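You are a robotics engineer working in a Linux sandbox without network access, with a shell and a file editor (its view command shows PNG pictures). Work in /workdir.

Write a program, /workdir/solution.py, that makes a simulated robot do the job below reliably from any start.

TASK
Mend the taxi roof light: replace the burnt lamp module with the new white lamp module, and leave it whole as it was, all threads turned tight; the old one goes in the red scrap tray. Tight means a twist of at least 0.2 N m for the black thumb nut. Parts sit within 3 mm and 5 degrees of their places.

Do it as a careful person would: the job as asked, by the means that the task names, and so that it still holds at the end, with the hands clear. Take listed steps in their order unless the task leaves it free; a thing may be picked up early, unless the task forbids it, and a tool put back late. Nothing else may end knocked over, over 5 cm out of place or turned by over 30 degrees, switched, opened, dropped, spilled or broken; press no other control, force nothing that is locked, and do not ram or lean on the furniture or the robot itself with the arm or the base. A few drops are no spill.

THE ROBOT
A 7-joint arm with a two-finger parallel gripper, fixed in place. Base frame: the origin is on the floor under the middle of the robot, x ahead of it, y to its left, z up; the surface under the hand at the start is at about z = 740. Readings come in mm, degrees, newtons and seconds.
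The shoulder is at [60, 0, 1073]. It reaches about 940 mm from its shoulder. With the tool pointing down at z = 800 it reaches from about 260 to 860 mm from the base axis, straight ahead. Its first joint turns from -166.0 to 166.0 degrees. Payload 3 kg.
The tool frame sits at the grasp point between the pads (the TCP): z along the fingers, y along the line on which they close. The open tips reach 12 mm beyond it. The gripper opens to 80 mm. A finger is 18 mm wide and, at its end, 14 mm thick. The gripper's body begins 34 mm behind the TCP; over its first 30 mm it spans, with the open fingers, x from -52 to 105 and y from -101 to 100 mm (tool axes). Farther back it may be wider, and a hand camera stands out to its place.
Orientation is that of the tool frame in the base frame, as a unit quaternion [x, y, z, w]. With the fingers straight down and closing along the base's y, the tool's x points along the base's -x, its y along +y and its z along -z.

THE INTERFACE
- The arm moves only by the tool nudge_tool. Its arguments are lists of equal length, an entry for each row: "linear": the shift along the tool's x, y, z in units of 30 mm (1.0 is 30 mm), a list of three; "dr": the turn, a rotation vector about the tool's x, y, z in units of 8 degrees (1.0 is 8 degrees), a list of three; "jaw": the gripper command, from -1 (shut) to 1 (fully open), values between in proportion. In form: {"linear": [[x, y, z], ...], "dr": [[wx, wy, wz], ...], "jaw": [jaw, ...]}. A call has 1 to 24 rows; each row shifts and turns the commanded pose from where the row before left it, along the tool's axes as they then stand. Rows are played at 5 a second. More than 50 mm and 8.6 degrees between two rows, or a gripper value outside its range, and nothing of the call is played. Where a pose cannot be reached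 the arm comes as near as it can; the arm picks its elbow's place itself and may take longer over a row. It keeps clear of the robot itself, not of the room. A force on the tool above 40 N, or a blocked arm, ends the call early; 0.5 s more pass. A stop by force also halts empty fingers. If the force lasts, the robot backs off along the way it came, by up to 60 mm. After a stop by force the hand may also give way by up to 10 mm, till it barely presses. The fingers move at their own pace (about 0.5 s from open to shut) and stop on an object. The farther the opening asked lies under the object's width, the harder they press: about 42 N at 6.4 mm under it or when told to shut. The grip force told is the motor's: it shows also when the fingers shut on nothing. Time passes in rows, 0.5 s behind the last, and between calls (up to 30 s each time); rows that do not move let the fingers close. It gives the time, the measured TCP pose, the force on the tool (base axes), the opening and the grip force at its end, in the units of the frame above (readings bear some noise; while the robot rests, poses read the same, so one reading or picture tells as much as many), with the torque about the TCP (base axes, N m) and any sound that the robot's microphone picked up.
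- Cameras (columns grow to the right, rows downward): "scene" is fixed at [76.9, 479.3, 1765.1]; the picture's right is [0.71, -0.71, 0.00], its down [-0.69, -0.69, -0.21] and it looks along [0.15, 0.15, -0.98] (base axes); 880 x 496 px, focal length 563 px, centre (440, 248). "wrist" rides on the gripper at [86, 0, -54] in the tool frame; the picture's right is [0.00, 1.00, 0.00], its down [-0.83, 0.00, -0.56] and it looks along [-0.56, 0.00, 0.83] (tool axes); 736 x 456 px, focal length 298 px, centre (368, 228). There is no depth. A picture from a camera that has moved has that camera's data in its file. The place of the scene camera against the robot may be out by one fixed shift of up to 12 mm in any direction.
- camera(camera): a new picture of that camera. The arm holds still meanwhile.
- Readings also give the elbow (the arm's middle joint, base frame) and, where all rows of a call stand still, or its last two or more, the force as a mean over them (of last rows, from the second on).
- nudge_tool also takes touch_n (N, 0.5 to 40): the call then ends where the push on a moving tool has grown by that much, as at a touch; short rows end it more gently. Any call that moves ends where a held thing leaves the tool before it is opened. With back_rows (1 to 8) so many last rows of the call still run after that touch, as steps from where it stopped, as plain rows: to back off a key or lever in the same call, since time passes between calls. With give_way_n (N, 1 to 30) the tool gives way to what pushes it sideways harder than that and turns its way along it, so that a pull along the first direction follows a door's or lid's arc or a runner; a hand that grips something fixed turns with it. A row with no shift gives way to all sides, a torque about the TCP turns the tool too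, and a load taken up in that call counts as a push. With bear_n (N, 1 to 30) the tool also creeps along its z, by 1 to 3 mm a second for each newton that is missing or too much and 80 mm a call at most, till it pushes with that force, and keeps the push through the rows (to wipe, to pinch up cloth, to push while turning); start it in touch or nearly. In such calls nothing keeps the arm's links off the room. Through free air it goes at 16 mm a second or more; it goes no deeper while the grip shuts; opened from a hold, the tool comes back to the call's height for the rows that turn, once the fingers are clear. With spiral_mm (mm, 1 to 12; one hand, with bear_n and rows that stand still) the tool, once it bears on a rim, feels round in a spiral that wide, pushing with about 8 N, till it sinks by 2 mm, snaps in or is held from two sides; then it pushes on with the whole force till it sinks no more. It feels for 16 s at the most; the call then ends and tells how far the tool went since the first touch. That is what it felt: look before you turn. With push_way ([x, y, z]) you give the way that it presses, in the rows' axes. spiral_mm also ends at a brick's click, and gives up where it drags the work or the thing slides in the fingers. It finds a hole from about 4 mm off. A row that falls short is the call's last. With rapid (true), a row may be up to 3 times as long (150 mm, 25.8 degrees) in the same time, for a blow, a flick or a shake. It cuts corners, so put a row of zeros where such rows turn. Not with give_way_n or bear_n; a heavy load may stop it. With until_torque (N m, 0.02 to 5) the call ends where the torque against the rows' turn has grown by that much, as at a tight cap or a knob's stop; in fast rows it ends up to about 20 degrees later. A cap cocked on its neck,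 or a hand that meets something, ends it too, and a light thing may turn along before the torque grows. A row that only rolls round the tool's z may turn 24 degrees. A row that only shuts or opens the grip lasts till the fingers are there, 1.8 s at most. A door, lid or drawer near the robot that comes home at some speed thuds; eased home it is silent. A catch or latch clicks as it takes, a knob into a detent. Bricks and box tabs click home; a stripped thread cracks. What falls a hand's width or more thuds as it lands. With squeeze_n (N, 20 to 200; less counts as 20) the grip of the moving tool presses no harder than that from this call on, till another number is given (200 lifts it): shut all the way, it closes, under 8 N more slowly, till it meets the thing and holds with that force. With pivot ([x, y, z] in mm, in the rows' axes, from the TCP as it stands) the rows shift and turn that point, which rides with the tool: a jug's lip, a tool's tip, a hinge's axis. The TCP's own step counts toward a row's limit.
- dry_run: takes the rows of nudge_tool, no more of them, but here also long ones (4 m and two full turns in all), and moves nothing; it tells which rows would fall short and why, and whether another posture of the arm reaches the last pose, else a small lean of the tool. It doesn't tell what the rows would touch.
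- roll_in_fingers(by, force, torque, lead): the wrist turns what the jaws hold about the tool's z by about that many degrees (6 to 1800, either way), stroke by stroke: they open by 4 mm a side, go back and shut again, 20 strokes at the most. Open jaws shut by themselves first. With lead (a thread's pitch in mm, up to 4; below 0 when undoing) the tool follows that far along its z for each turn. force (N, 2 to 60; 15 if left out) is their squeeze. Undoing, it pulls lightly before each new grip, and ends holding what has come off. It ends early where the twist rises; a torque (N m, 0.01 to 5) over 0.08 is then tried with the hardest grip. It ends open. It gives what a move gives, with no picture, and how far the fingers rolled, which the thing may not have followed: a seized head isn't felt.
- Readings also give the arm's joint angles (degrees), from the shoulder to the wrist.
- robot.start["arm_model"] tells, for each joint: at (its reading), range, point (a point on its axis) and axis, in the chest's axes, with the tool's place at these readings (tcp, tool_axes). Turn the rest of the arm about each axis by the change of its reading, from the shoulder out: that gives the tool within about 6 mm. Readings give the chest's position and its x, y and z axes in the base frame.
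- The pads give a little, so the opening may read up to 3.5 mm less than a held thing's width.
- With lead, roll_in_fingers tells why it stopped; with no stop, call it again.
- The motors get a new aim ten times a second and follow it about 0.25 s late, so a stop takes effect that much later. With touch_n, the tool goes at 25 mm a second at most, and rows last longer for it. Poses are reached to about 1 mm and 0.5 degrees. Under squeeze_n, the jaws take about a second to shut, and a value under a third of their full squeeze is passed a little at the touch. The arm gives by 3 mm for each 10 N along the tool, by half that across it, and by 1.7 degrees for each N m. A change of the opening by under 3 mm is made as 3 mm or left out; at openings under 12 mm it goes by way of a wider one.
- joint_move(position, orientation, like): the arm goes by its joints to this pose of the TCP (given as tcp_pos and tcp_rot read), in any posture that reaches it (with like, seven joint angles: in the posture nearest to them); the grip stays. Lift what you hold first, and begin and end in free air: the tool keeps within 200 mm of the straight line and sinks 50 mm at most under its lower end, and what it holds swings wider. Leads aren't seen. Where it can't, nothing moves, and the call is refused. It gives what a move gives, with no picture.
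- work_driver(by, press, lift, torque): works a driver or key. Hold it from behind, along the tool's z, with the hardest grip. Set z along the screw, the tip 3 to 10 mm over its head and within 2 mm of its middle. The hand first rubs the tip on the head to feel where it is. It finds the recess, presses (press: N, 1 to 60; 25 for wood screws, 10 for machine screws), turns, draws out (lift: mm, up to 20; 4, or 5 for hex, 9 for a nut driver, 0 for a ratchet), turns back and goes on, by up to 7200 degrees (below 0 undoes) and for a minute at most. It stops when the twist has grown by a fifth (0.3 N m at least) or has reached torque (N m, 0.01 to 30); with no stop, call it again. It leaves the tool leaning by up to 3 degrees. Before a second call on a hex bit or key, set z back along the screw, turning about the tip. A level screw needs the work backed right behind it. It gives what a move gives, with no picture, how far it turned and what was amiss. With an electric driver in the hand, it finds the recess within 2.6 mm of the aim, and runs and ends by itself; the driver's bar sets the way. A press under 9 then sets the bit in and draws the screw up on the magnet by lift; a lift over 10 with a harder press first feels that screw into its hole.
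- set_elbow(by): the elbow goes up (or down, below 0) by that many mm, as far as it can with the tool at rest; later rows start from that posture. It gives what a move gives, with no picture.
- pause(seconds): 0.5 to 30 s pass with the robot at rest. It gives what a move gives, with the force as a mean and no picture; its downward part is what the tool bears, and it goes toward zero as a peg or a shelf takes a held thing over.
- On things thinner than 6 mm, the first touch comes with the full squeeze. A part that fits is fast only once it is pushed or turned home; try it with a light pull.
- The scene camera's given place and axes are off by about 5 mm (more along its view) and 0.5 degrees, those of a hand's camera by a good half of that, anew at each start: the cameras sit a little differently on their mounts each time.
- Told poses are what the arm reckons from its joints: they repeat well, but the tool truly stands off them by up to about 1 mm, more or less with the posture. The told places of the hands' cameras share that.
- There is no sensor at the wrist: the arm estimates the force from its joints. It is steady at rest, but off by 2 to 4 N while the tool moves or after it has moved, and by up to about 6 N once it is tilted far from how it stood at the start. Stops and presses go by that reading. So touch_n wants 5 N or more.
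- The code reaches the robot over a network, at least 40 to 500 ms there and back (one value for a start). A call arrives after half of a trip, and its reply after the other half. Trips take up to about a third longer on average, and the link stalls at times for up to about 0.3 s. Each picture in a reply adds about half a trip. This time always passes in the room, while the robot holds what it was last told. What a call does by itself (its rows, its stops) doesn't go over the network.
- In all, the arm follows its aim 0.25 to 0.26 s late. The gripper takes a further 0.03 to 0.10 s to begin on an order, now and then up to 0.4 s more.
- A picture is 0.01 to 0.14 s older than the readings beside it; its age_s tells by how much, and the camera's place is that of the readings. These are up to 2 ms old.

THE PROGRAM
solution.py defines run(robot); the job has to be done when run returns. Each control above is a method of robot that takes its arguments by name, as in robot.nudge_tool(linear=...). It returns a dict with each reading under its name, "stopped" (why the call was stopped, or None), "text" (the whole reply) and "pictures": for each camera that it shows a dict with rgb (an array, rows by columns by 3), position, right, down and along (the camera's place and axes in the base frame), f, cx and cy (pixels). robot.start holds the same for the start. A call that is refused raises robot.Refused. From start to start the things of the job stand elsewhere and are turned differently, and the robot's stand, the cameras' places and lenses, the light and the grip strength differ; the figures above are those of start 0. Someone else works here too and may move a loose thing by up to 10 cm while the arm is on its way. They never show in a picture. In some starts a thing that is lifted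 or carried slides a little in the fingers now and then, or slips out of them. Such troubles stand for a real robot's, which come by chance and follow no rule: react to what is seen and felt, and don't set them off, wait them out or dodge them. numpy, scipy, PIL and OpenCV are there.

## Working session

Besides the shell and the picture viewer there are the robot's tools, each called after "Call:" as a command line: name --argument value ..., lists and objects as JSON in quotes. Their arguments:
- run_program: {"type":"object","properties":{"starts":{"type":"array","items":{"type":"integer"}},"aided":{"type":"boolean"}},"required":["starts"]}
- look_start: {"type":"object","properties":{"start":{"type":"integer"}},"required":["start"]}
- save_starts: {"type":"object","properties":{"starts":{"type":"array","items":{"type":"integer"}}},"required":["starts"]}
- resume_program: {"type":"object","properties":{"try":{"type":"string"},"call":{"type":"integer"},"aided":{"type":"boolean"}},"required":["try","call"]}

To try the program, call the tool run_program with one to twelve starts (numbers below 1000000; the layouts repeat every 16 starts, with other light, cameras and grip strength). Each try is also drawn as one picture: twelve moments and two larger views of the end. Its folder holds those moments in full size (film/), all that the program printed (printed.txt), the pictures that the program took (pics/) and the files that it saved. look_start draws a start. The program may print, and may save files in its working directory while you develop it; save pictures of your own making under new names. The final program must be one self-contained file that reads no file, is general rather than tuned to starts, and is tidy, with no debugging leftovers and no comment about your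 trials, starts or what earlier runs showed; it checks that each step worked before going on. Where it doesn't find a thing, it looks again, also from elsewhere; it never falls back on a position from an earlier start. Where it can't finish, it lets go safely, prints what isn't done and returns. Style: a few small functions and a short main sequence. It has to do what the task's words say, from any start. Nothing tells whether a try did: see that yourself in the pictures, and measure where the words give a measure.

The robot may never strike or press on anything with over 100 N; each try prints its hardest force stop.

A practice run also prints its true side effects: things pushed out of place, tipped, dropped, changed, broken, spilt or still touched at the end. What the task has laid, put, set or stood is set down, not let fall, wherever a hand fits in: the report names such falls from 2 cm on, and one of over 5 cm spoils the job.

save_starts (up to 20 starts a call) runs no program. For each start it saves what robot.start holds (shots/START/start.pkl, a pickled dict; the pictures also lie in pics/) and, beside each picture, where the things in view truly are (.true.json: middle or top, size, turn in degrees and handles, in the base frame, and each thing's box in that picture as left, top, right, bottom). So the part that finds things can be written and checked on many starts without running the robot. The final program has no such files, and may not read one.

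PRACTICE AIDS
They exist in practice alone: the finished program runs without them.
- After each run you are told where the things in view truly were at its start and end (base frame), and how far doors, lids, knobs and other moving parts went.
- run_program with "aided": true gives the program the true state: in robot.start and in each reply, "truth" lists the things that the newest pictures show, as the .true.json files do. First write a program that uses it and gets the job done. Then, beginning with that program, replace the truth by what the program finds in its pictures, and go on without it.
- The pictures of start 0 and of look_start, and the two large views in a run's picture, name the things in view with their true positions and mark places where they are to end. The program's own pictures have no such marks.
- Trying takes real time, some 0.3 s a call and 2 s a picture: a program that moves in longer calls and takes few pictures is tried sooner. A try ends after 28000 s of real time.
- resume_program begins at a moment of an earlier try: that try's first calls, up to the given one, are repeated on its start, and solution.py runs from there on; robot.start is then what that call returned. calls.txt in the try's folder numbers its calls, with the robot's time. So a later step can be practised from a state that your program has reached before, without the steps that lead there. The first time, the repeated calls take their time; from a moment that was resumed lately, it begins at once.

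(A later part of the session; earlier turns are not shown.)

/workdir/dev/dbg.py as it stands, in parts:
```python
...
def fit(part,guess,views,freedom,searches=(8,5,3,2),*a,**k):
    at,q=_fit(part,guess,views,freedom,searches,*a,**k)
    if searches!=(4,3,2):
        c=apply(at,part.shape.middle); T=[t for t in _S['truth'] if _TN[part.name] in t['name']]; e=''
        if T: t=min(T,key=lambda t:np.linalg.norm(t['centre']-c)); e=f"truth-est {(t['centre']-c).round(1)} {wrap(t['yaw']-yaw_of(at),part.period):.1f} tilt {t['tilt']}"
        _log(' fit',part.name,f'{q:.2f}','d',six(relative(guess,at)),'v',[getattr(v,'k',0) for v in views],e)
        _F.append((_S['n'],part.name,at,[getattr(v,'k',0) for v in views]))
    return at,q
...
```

Call:
run_program --starts '[34,35,36,37,39,41,42,44,45,46,47,48]' --aided true

```text
start 34: the program ran to its end; ended at 798 s after 428 calls; force stops 0; side effects: none; picture: runs/017_start34/film.png
truly, at the start (base frame, mm): roof light base middle [168.0, 688.0, 756.0], turned 9.0 degrees; yellow taxi hood middle [168.0, 688.0, 789.0], turned 9.0 degrees; white lamp module middle [79.0, 823.0, 747.0], turned 55.0 degrees; black thumb nut middle [32.0, 666.0, 767.0], turned 9.0 degrees; black thumb nut middle [304.0, 710.0, 767.0], turned 9.0 degrees; red scrap tray top [455.0, 541.0, 744.0], turned 170.0 degrees; red scrap tray middle [455.0, 541.0, 757.0], turned 170.0 degrees; red arrow face middle [578.0, 288.0, 758.0], turned 45.0 degrees
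truly, at the end (base frame, mm): roof light base middle [168.0, 688.0, 756.0], turned 9.0 degrees; yellow taxi hood middle [210.0, 556.0, 775.0], turned 9.0 degrees; white lamp module middle [105.0, 678.0, 762.0], turned 9.0 degrees; white lamp module middle [168.0, 688.0, 762.0], turned -171.0 degrees; white lamp module middle [231.0, 698.0, 762.0], turned 9.0 degrees; black thumb nut middle [-45.0, 691.0, 748.0], turned 81.0 degrees; black thumb nut middle [375.0, 661.0, 748.0], turned 159.0 degrees; burnt lamp module middle [457.0, 540.0, 751.0], turned -100.0 degrees; red scrap tray top [455.0, 541.0, 744.0], turned 170.0 degrees; red scrap tray middle [455.0, 541.0, 757.0], turned 170.0 degrees; roof light leaflet middle [515.0, 844.0, 873.0], turned -46.0 degrees
refit_hood: the light's base is no longer where it was
refit_hood: the light's base is no longer where it was
refit_hood: the light's base is no longer where it was
refit_hood: the light's base is no longer where it was
Not done: refit hood, refit nut, refit nut, return light, withdraw

start 35: the program ran to its end; ended at 769 s after 438 calls; force stops 0; side effects: none; picture: runs/017_start35/film.png
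truly, at the start (base frame, mm): roof light base middle [295.0, 689.0, 756.0], turned -93.0 degrees; yellow taxi hood middle [295.0, 689.0, 789.0], turned -93.0 degrees; white lamp module middle [124.0, 806.0, 747.0], turned 110.0 degrees; black thumb nut middle [302.0, 827.0, 767.0], turned -93.0 degrees; black thumb nut middle [289.0, 551.0, 767.0], turned -93.0 degrees; red scrap tray top [441.0, 524.0, 744.0], turned -44.0 degrees
truly, at the end (base frame, mm): roof light base middle [276.0, 600.0, 756.0], turned -85.0 degrees; yellow taxi hood middle [105.0, 705.0, 775.0], turned -85.0 degrees; white lamp module middle [270.0, 664.0, 762.0], turned -85.0 degrees; white lamp module middle [276.0, 600.0, 762.0], turned 95.0 degrees; white lamp module middle [281.0, 536.0, 762.0], turned -85.0 degrees; black thumb nut middle [163.0, 725.0, 748.0], turned 75.0 degrees; black thumb nut middle [315.0, 391.0, 748.0], turned 81.0 degrees; burnt lamp module middle [440.0, 524.0, 751.0], turned -44.0 degrees; red scrap tray top [441.0, 525.0, 744.0], turned -44.0 degrees; red scrap tray middle [441.0, 525.0, 757.0], turned -44.0 degrees
remove_nut: the thumb nut met something on its way down
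refit_hood: the light's base is no longer where it was
refit_hood: the light's base is no longer where it was
refit_hood: the light's base is no longer where it was
refit_hood: the light's base is no longer where it was
Not done: refit hood, refit nut, refit nut, return light, withdraw

start 36: the program ran to its end; ended at 778 s after 487 calls; force stops 0; side effects: none; picture: runs/017_start36/film.png
truly, at the start (base frame, mm): roof light base middle [269.0, 692.0, 756.0], turned -42.0 degrees; yellow taxi hood middle [269.0, 692.0, 789.0], turned -42.0 degrees; white lamp module middle [202.0, 605.0, 747.0], turned -54.0 degrees; black thumb nut middle [167.0, 784.0, 767.0], turned -42.0 degrees; black thumb nut middle [371.0, 599.0, 767.0], turned -42.0 degrees; red scrap tray top [528.0, 515.0, 744.0], turned -117.0 degrees
truly, at the end (base frame, mm): roof light base middle [259.0, 658.0, 756.0], turned -42.0 degrees; yellow taxi hood middle [165.0, 556.0, 775.0], turned -43.0 degrees; white lamp module middle [212.0, 701.0, 762.0], turned -42.0 degrees; white lamp module middle [259.0, 658.0, 762.0], turned -43.0 degrees; white lamp module middle [306.0, 615.0, 762.0], turned -42.0 degrees; black thumb nut middle [61.0, 751.0, 748.0], turned 71.0 degrees; black thumb nut middle [376.0, 480.0, 748.0], turned 102.0 degrees; burnt lamp module middle [529.0, 514.0, 751.0], turned -118.0 degrees; red scrap tray top [528.0, 515.0, 744.0], turned -117.0 degrees; red scrap tray middle [528.0, 515.0, 757.0], turned -117.0 degrees
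fit_new: the new module is no longer where it was
refit_hood: the light's base is no longer where it was
refit_hood: the light's base is no longer where it was
refit_hood: the light's base is no longer where it was
refit_hood: the light's base is no longer where it was
Not done: refit hood, refit nut, refit nut, return light, withdraw

start 37: the program ran to its end; ended at 767 s after 421 calls; force stops 0; side effects: none; picture: runs/017_start37/film.png
truly, at the start (base frame, mm): roof light base middle [337.0, 616.0, 756.0], turned -30.0 degrees; yellow taxi hood middle [337.0, 616.0, 789.0], turned -30.0 degrees; white lamp module middle [66.0, 595.0, 747.0], turned -33.0 degrees; black thumb nut middle [217.0, 685.0, 767.0], turned -30.0 degrees; black thumb nut middle [457.0, 548.0, 767.0], turned -30.0 degrees; red scrap tray top [472.0, 330.0, 744.0], turned 63.0 degrees; red scrap tray middle [472.0, 330.0, 757.0], turned 63.0 degrees; red arrow face middle [684.0, 111.0, 758.0], turned 45.0 degrees
truly, at the end (base frame, mm): roof light base middle [330.0, 603.0, 756.0], turned -30.0 degrees; yellow taxi hood middle [270.0, 480.0, 775.0], turned -30.0 degrees; white lamp module middle [274.0, 635.0, 762.0], turned -30.0 degrees; white lamp module middle [330.0, 603.0, 762.0], turned -30.0 degrees; white lamp module middle [385.0, 571.0, 762.0], turned -30.0 degrees; black thumb nut middle [119.0, 660.0, 748.0], turned 46.0 degrees; black thumb nut middle [510.0, 481.0, 748.0], turned 6.0 degrees; burnt lamp module middle [471.0, 330.0, 751.0], turned -117.0 degrees; red scrap tray top [472.0, 330.0, 744.0], turned 63.0 degrees; red scrap tray middle [472.0, 330.0, 757.0], turned 63.0 degrees; roof light leaflet middle [593.0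, 674.0, 873.0], turned -48.0 degrees
refit_hood: the light's base is no longer where it was
refit_hood: the light's base is no longer where it was
refit_hood: the light's base is no longer where it was
refit_hood: the light's base is no longer where it was
Not done: refit hood, refit nut, refit nut, return light, withdraw

start 39: the program ran to its end; ended at 754 s after 432 calls; force stops 0; side effects: none; picture: runs/017_start39/film.png
truly, at the start (base frame, mm): roof light base middle [254.0, 697.0, 756.0], turned -44.0 degrees; yellow taxi hood middle [254.0, 697.0, 789.0], turned -44.0 degrees; white lamp module middle [114.0, 653.0, 747.0], turned -173.0 degrees; black thumb nut middle [155.0, 793.0, 767.0], turned -44.0 degrees; black thumb nut middle [353.0, 602.0, 767.0], turned -44.0 degrees; red scrap tray top [488.0, 580.0, 744.0], turned -35.0 degrees
truly, at the end (base frame, mm): roof light base middle [245.0, 663.0, 756.0], turned -44.0 degrees; yellow taxi hood middle [181.0, 540.0, 775.0], turned -44.0 degrees; white lamp module middle [198.0, 707.0, 762.0], turned -44.0 degrees; white lamp module middle [245.0, 663.0, 762.0], turned 136.0 degrees; white lamp module middle [291.0, 619.0, 762.0], turned -44.0 degrees; black thumb nut middle [60.0, 706.0, 748.0], turned 30.0 degrees; black thumb nut middle [359.0, 481.0, 748.0], turned 15.0 degrees; burnt lamp module middle [488.0, 579.0, 751.0], turned -126.0 degrees; red scrap tray top [488.0, 580.0, 744.0], turned -35.0 degrees; red scrap tray middle [488.0, 580.0, 757.0], turned -35.0 degrees
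refit_hood: the light's base is no longer where it was
refit_hood: the light's base is no longer where it was
refit_hood: the light's base is no longer where it was
refit_hood: the light's base is no longer where it was
Not done: refit hood, refit nut, refit nut, return light, withdraw

start 41: the program ran to its end; ended at 857 s after 434 calls; force stops 0; side effects: none; picture: runs/017_start41/film.png
truly, at the start (base frame, mm): roof light base middle [400.0, 602.0, 756.0], turned -91.0 degrees; yellow taxi hood middle [400.0, 602.0, 789.0], turned -91.0 degrees; white lamp module middle [263.0, 811.0, 747.0], turned -75.0 degrees; black thumb nut middle [403.0, 740.0, 767.0], turned -91.0 degrees; black thumb nut middle [397.0, 464.0, 767.0], turned -91.0 degrees; red scrap tray top [510.0, 328.0, 744.0], turned -37.0 degrees
truly, at the end (base frame, mm): roof light base middle [370.0, 557.0, 756.0], turned -91.0 degrees; yellow taxi hood middle [267.0, 592.0, 775.0], turned -88.0 degrees; white lamp module middle [371.0, 621.0, 762.0], turned -91.0 degrees; white lamp module middle [370.0, 557.0, 762.0], turned -91.0 degrees; white lamp module middle [368.0, 493.0, 762.0], turned -91.0 degrees; black thumb nut middle [526.0, 585.0, 748.0], turned 52.0 degrees; burnt lamp module middle [513.0, 329.0, 751.0], turned -127.0 degrees; red scrap tray top [511.0, 328.0, 744.0], turned -37.0 degrees; red scrap tray middle [511.0, 328.0, 757.0], turned -37.0 degrees; roof light leaflet middle [661.0, 745.0, 873.0], turned -46.0 degrees
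refit_hood: the light's base is no longer where it was
refit_hood: the light's base is no longer where it was
refit_hood: the light's base is no longer where it was
refit_hood: the arm was stopped on its way
Not done: refit hood, refit nut, refit nut, return light, withdraw

start 42: the program ran to its end; ended at 728 s after 448 calls; force stops 0; side effects: none; picture: runs/017_start42/film.png
truly, at the start (base frame, mm): roof light base middle [235.0, 703.0, 756.0], turned -50.0 degrees; yellow taxi hood middle [235.0, 703.0, 789.0], turned -50.0 degrees; white lamp module middle [64.0, 659.0, 747.0], turned -114.0 degrees; black thumb nut middle [147.0, 809.0, 767.0], turned -50.0 degrees; black thumb nut middle [324.0, 597.0, 767.0], turned -50.0 degrees; red scrap tray top [521.0, 602.0, 744.0], turned -76.0 degrees; red arrow face middle [613.0, 323.0, 758.0], turned 45.0 degrees
truly, at the end (base frame, mm): roof light base middle [229.0, 659.0, 756.0], turned -42.0 degrees; yellow taxi hood middle [136.0, 556.0, 775.0], turned -42.0 degrees; white lamp module middle [182.0, 702.0, 762.0], turned -42.0 degrees; white lamp module middle [229.0, 659.0, 762.0], turned -42.0 degrees; white lamp module middle [277.0, 616.0, 762.0], turned -42.0 degrees; black thumb nut middle [30.0, 705.0, 748.0], turned 63.0 degrees; black thumb nut middle [376.0, 510.0, 748.0], turned 32.0 degrees; burnt lamp module middle [519.0, 601.0, 751.0], turned -166.0 degrees; red scrap tray top [521.0, 602.0, 744.0], turned -76.0 degrees; red scrap tray middle [521.0, 602.0, 757.0], turned -76.0 degrees
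refit_hood: the light's base is no longer where it was
refit_hood: the light's base is no longer where it was
refit_hood: the light's base is no longer where it was
refit_hood: the light's base is no longer where it was
Not done: refit hood, refit nut, refit nut, return light, withdraw

start 44: the program ran to its end; ended at 887 s after 434 calls; force stops 0; side effects: none; picture: runs/017_start44/film.png
truly, at the start (base frame, mm): roof light base middle [223.0, 670.0, 756.0], turned -18.0 degrees; yellow taxi hood middle [223.0, 670.0, 789.0], turned -18.0 degrees; white lamp module middle [63.0, 840.0, 747.0], turned 148.0 degrees; black thumb nut middle [92.0, 712.0, 767.0], turned -18.0 degrees; black thumb nut middle [354.0, 627.0, 767.0], turned -18.0 degrees; red scrap tray top [410.0, 442.0, 744.0], turned -53.0 degrees
truly, at the end (base frame, mm): roof light base middle [223.0, 670.0, 756.0], turned -18.0 degrees; yellow taxi hood middle [239.0, 466.0, 775.0], turned -48.0 degrees; white lamp module middle [162.0, 690.0, 762.0], turned -18.0 degrees; white lamp module middle [223.0, 670.0, 762.0], turned 162.0 degrees; white lamp module middle [284.0, 650.0, 762.0], turned -18.0 degrees; black thumb nut middle [-1.0, 735.0, 748.0], turned 15.0 degrees; black thumb nut middle [420.0, 601.0, 748.0], turned 90.0 degrees; red scrap tray middle [410.0, 442.0, 757.0], turned -53.0 degrees; red arrow face middle [613.0, 323.0, 758.0], turned 45.0 degrees
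refit_hood: the light's base is no longer where it was
refit_hood: the light's base is no longer where it was
refit_hood: the light's base is no longer where it was
refit_hood: the light's base is no longer where it was
Not done: refit hood, refit nut, refit nut, return light, withdraw

start 45: the program ran to its end; ended at 772 s after 448 calls; force stops 0; side effects: none; picture: runs/017_start45/film.png
truly, at the start (base frame, mm): roof light base middle [294.0, 689.0, 756.0], turned -4.0 degrees; yellow taxi hood middle [294.0, 689.0, 789.0], turned -4.0 degrees; white lamp module middle [181.0, 840.0, 747.0], turned -81.0 degrees; black thumb nut middle [157.0, 699.0, 767.0], turned -4.0 degrees; black thumb nut middle [432.0, 679.0, 767.0], turned -4.0 degrees; red scrap tray top [534.0, 576.0, 744.0], turned 162.0 degrees; red arrow face middle [684.0, 323.0, 758.0], turned 45.0 degrees
truly, at the end (base frame, mm): roof light base middle [294.0, 675.0, 756.0], turned -4.0 degrees; yellow taxi hood middle [332.0, 509.0, 775.0], turned -15.0 degrees; white lamp module middle [230.0, 680.0, 762.0], turned -4.0 degrees; white lamp module middle [294.0, 675.0, 762.0], turned -4.0 degrees; white lamp module middle [358.0, 670.0, 762.0], turned -4.0 degrees; black thumb nut middle [75.0, 720.0, 748.0], turned 104.0 degrees; black thumb nut middle [346.0, 435.0, 748.0], turned 137.0 degrees; burnt lamp module middle [534.0, 576.0, 751.0], turned -108.0 degrees; red scrap tray top [534.0, 576.0, 744.0], turned 162.0 degrees; red scrap tray middle [534.0, 576.0, 757.0], turned 162.0 degrees
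refit_hood: the light's base is no longer where it was
refit_hood: the light's base is no longer where it was
refit_hood: the light's base is no longer where it was
refit_hood: the light's base is no longer where it was
Not done: refit hood, refit nut, refit nut, return light, withdraw

start 46: the program ran to its end; ended at 781 s after 461 calls; force stops 0; side effects: none; picture: runs/017_start46/film.png
truly, at the start (base frame, mm): roof light base middle [327.0, 724.0, 756.0], turned 2.0 degrees; yellow taxi hood middle [327.0, 724.0, 789.0], turned 2.0 degrees; white lamp module middle [214.0, 851.0, 747.0], turned 64.0 degrees; black thumb nut middle [189.0, 720.0, 767.0], turned 2.0 degrees; black thumb nut middle [465.0, 728.0, 767.0], turned 2.0 degrees; red scrap tray top [505.0, 545.0, 744.0], turned -38.0 degrees; red scrap tray middle [505.0, 545.0, 757.0], turned -38.0 degrees; red arrow face middle [719.0, 288.0, 758.0], turned 45.0 degrees
truly, at the end (base frame, mm): roof light base middle [298.0, 678.0, 756.0], turned -6.0 degrees; yellow taxi hood middle [314.0, 496.0, 775.0], turned -26.0 degrees; white lamp module middle [234.0, 684.0, 762.0], turned -6.0 degrees; white lamp module middle [298.0, 678.0, 762.0], turned 174.0 degrees; white lamp module middle [361.0, 671.0, 762.0], turned -6.0 degrees; black thumb nut middle [89.0, 736.0, 748.0], turned 148.0 degrees; black thumb nut middle [390.0, 541.0, 748.0], turned 81.0 degrees; burnt lamp module middle [506.0, 545.0, 751.0], turned 52.0 degrees; red scrap tray top [505.0, 545.0, 744.0], turned -38.0 degrees; red scrap tray middle [505.0, 545.0, 757.0], turned -38.0 degrees
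fit_new: the new module is no longer where it was
refit_hood: the light's base is no longer where it was
refit_hood: the light's base is no longer where it was
refit_hood: the light's base is no longer where it was
refit_hood: the light's base is no longer where it was
Not done: refit hood, refit nut, refit nut, return light, withdraw

start 47: the program ran to its end; ended at 705 s after 435 calls; force stops 0; side effects: none; picture: runs/017_start47/film.png
truly, at the start (base frame, mm): roof light base middle [682.0, 231.0, 756.0], turned -94.0 degrees; yellow taxi hood middle [682.0, 231.0, 789.0], turned -94.0 degrees; white lamp module middle [768.0, 206.0, 747.0], turned 73.0 degrees; black thumb nut middle [690.0, 369.0, 767.0], turned -94.0 degrees; black thumb nut middle [673.0, 94.0, 767.0], turned -94.0 degrees; red scrap tray top [685.0, -89.0, 744.0], turned -91.0 degrees; red scrap tray middle [685.0, -89.0, 757.0], turned -91.0 degrees; red arrow face middle [712.0, -305.0, 758.0], turned 0.0 degrees
truly, at the end (base frame, mm): roof light base middle [682.0, 231.0, 756.0], turned -94.0 degrees; yellow taxi hood middle [779.0, 220.0, 764.0], turned -102.0 degrees; white lamp module middle [686.0, 295.0, 762.0], turned -94.0 degrees; white lamp module middle [682.0, 231.0, 762.0], turned 86.0 degrees; white lamp module middle [678.0, 167.0, 762.0], turned -94.0 degrees; black thumb nut middle [600.0, 420.0, 748.0], turned 13.0 degrees; black thumb nut middle [676.0, 14.0, 748.0], turned 9.0 degrees; burnt lamp module middle [685.0, -88.0, 751.0], turned 179.0 degrees; red scrap tray top [685.0, -89.0, 744.0], turned -91.0 degrees; red scrap tray middle [685.0, -89.0, 757.0], turned -91.0 degrees; red arrow face middle [712.0, -305.0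, 758.0], turned 0.0 degrees
refit_hood: the arm was stopped on its way
refit_hood: the hood is nowhere to be seen
refit_hood: the hood is nowhere to be seen
refit_hood: the hood is nowhere to be seen
Not done: refit hood, refit nut, refit nut, return light, withdraw

start 48: the program ran to its end; ended at 670 s after 424 calls; force stops 0; side effects: none; picture: runs/017_start48/film.png
truly, at the start (base frame, mm): roof light base middle [207.0, 703.0, 756.0], turned -93.0 degrees; yellow taxi hood middle [207.0, 703.0, 789.0], turned -93.0 degrees; white lamp module middle [1.0, 820.0, 747.0], turned -173.0 degrees; black thumb nut middle [214.0, 841.0, 767.0], turned -93.0 degrees; black thumb nut middle [201.0, 565.0, 767.0], turned -93.0 degrees; red scrap tray top [488.0, 562.0, 744.0], turned -37.0 degrees; red scrap tray middle [488.0, 562.0, 757.0], turned -37.0 degrees
truly, at the end (base frame, mm): roof light base middle [203.0, 613.0, 756.0], turned -85.0 degrees; yellow taxi hood middle [352.0, 620.0, 764.0], turned -89.0 degrees; white lamp module middle [198.0, 676.0, 762.0], turned -85.0 degrees; white lamp module middle [203.0, 613.0, 762.0], turned 95.0 degrees; white lamp module middle [209.0, 549.0, 762.0], turned -85.0 degrees; black thumb nut middle [90.0, 750.0, 748.0], turned 21.0 degrees; black thumb nut middle [285.0, 419.0, 748.0], turned -13.0 degrees; burnt lamp module middle [489.0, 561.0, 751.0], turned -127.0 degrees; red scrap tray top [488.0, 563.0, 744.0], turned -37.0 degrees; red arrow face middle [578.0, 359.0, 758.0], turned 45.0 degrees; red scrap tray middle [488.0, 563.0, 757.0], turned -37.0 degrees
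refit_hood: the arm was stopped on its way
refit_hood: the hood is nowhere to be seen
refit_hood: the hood is nowhere to be seen
refit_hood: the hood is nowhere to be seen
Not done: refit hood, refit nut, refit nut, return light, withdraw
```

```bash
cd /workdir/runs; f(){ sed "s/truth-est/T/; s/tilt/t/; s/ cpu[0-9]*//; s/light's //; s/  */ /g; s/\[ /[/g"; }; for s in 41 47 48; do echo "== $s lifts before: $(awk '/stopped on its way/{exit} /= lift/{n++} END{print n}' 017_start$s/log.txt)"; grep -B4 -A3 -m1 "stopped on its way" 017_start$s/log.txt | f | cut -c1-260; done; grep -B3 -m1 "met something" 017_start35/log.txt | f | cut -c1-300; for s in 34 35 36 37 39 41 42 44 45 46 47 48; do echo -n "$s: "; awk '/insert new/{p=1} /press_home/{p=0} p&&/= lower/{printf "%s ",$5}' 017_start$s/log.txt; echo -n "| "; done; python3 -c "
from PIL import Image
import glob
ims=[Image.open(sorted(glob.glob(f'017_start{s}/film/*'))[-1]) for s in (47,48)]
print(ims[0].size); w,h=ims[0].size
W=Image.new('RGB',(2*w,h))
for i,m in enumerate(ims): W.paste(m,(i*w,0))
W.thumbnail((1500,900)); W.save('/workdir/dev/m.png')"
```

```text
== 41 lifts before: 10
 429 848.6 lift hood
 430 850.6 = lift [225.1, 599.7, 825.7] F [2.5, -0.8, -1.6] w 45.9 41.5
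 430 850.6 insert hood
 432 853.4 * nudge_tool {'stopped': 'stopped in row 5: the held thing left the tool; the commanded pose is now the measured one'} [319.0, 572.3, 844.3] F [0.5, 0.4, -0.3] w 0.0
 432 853.4 !! insert Trouble('the arm was stopped on its way')
 432 853.4 let_go
 434 856.5 30.414312389
== 47 lifts before: 7
 336 602.5 lift hood
 337 604.7 = lift [540.1, 225.2, 826.4] F [-2.8, 0.9, -0.4] w 38.6 41.8
 337 604.7 insert hood
 339 607.8 * nudge_tool {'stopped': 'stopped in row 6: the held thing left the tool; the commanded pose is now the measured one'} [688.1, 230.9, 854.2] F [-0.4, 0.2, 0.9] w 0.0
 339 607.8 !! insert Trouble('the arm was stopped on its way')
 339 607.8 let_go
 341 610.3 refit_hood
 341 610.3 measure base
== 48 lifts before: 7
 326 573.2 lift hood
 327 575.0 = lift [345.9, 614.1, 826.2] F [0.1, -0.4, -1.1] w 46.0 44.1
 327 575.0 insert hood
 329 577.5 * nudge_tool {'stopped': 'stopped in row 5: the held thing left the tool; the commanded pose is now the measured one'} [230.0, 614.2, 846.1] F [0.7, 1.2, -0.6] w 0.0
 329 577.5 !! insert Trouble('the arm was stopped on its way')
 329 577.5 let_go
 331 580.0 refit_hood
 331 580.0 measure base
 172 432.0 = check_hold False [314.3, 389.8, 779.9] F [-0.8, -1.2, 0.7] w 26.5 0.1
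 172 432.0 lower thumb nut [315. 390. 740. -66.93 0. 0. ]
 173 433.7 * nudge_tool {'stopped': 'stopped in row 1: the held thing left the tool; the commanded pose is now the measured one'} [313.8, 389.6, 778.8] F [-0.3, 0.5, 1.7] w 0.0
 173 433.7 !! lower Trouble('the thumb nut met something on its way down')
34: 1.26 | 35: 1.20 | 36: 1.34 | 37: 5.02 1.24 | 39: 4.95 1.49 | 41: 1.42 | 42: 1.37 | 44: 5.33 1.63 | 45: 1.37 | 46: 1.28 | 47: 4.88 5.11 5.31 5.01 5.01 1.51 | 48: 1.15 | (640, 400)
```

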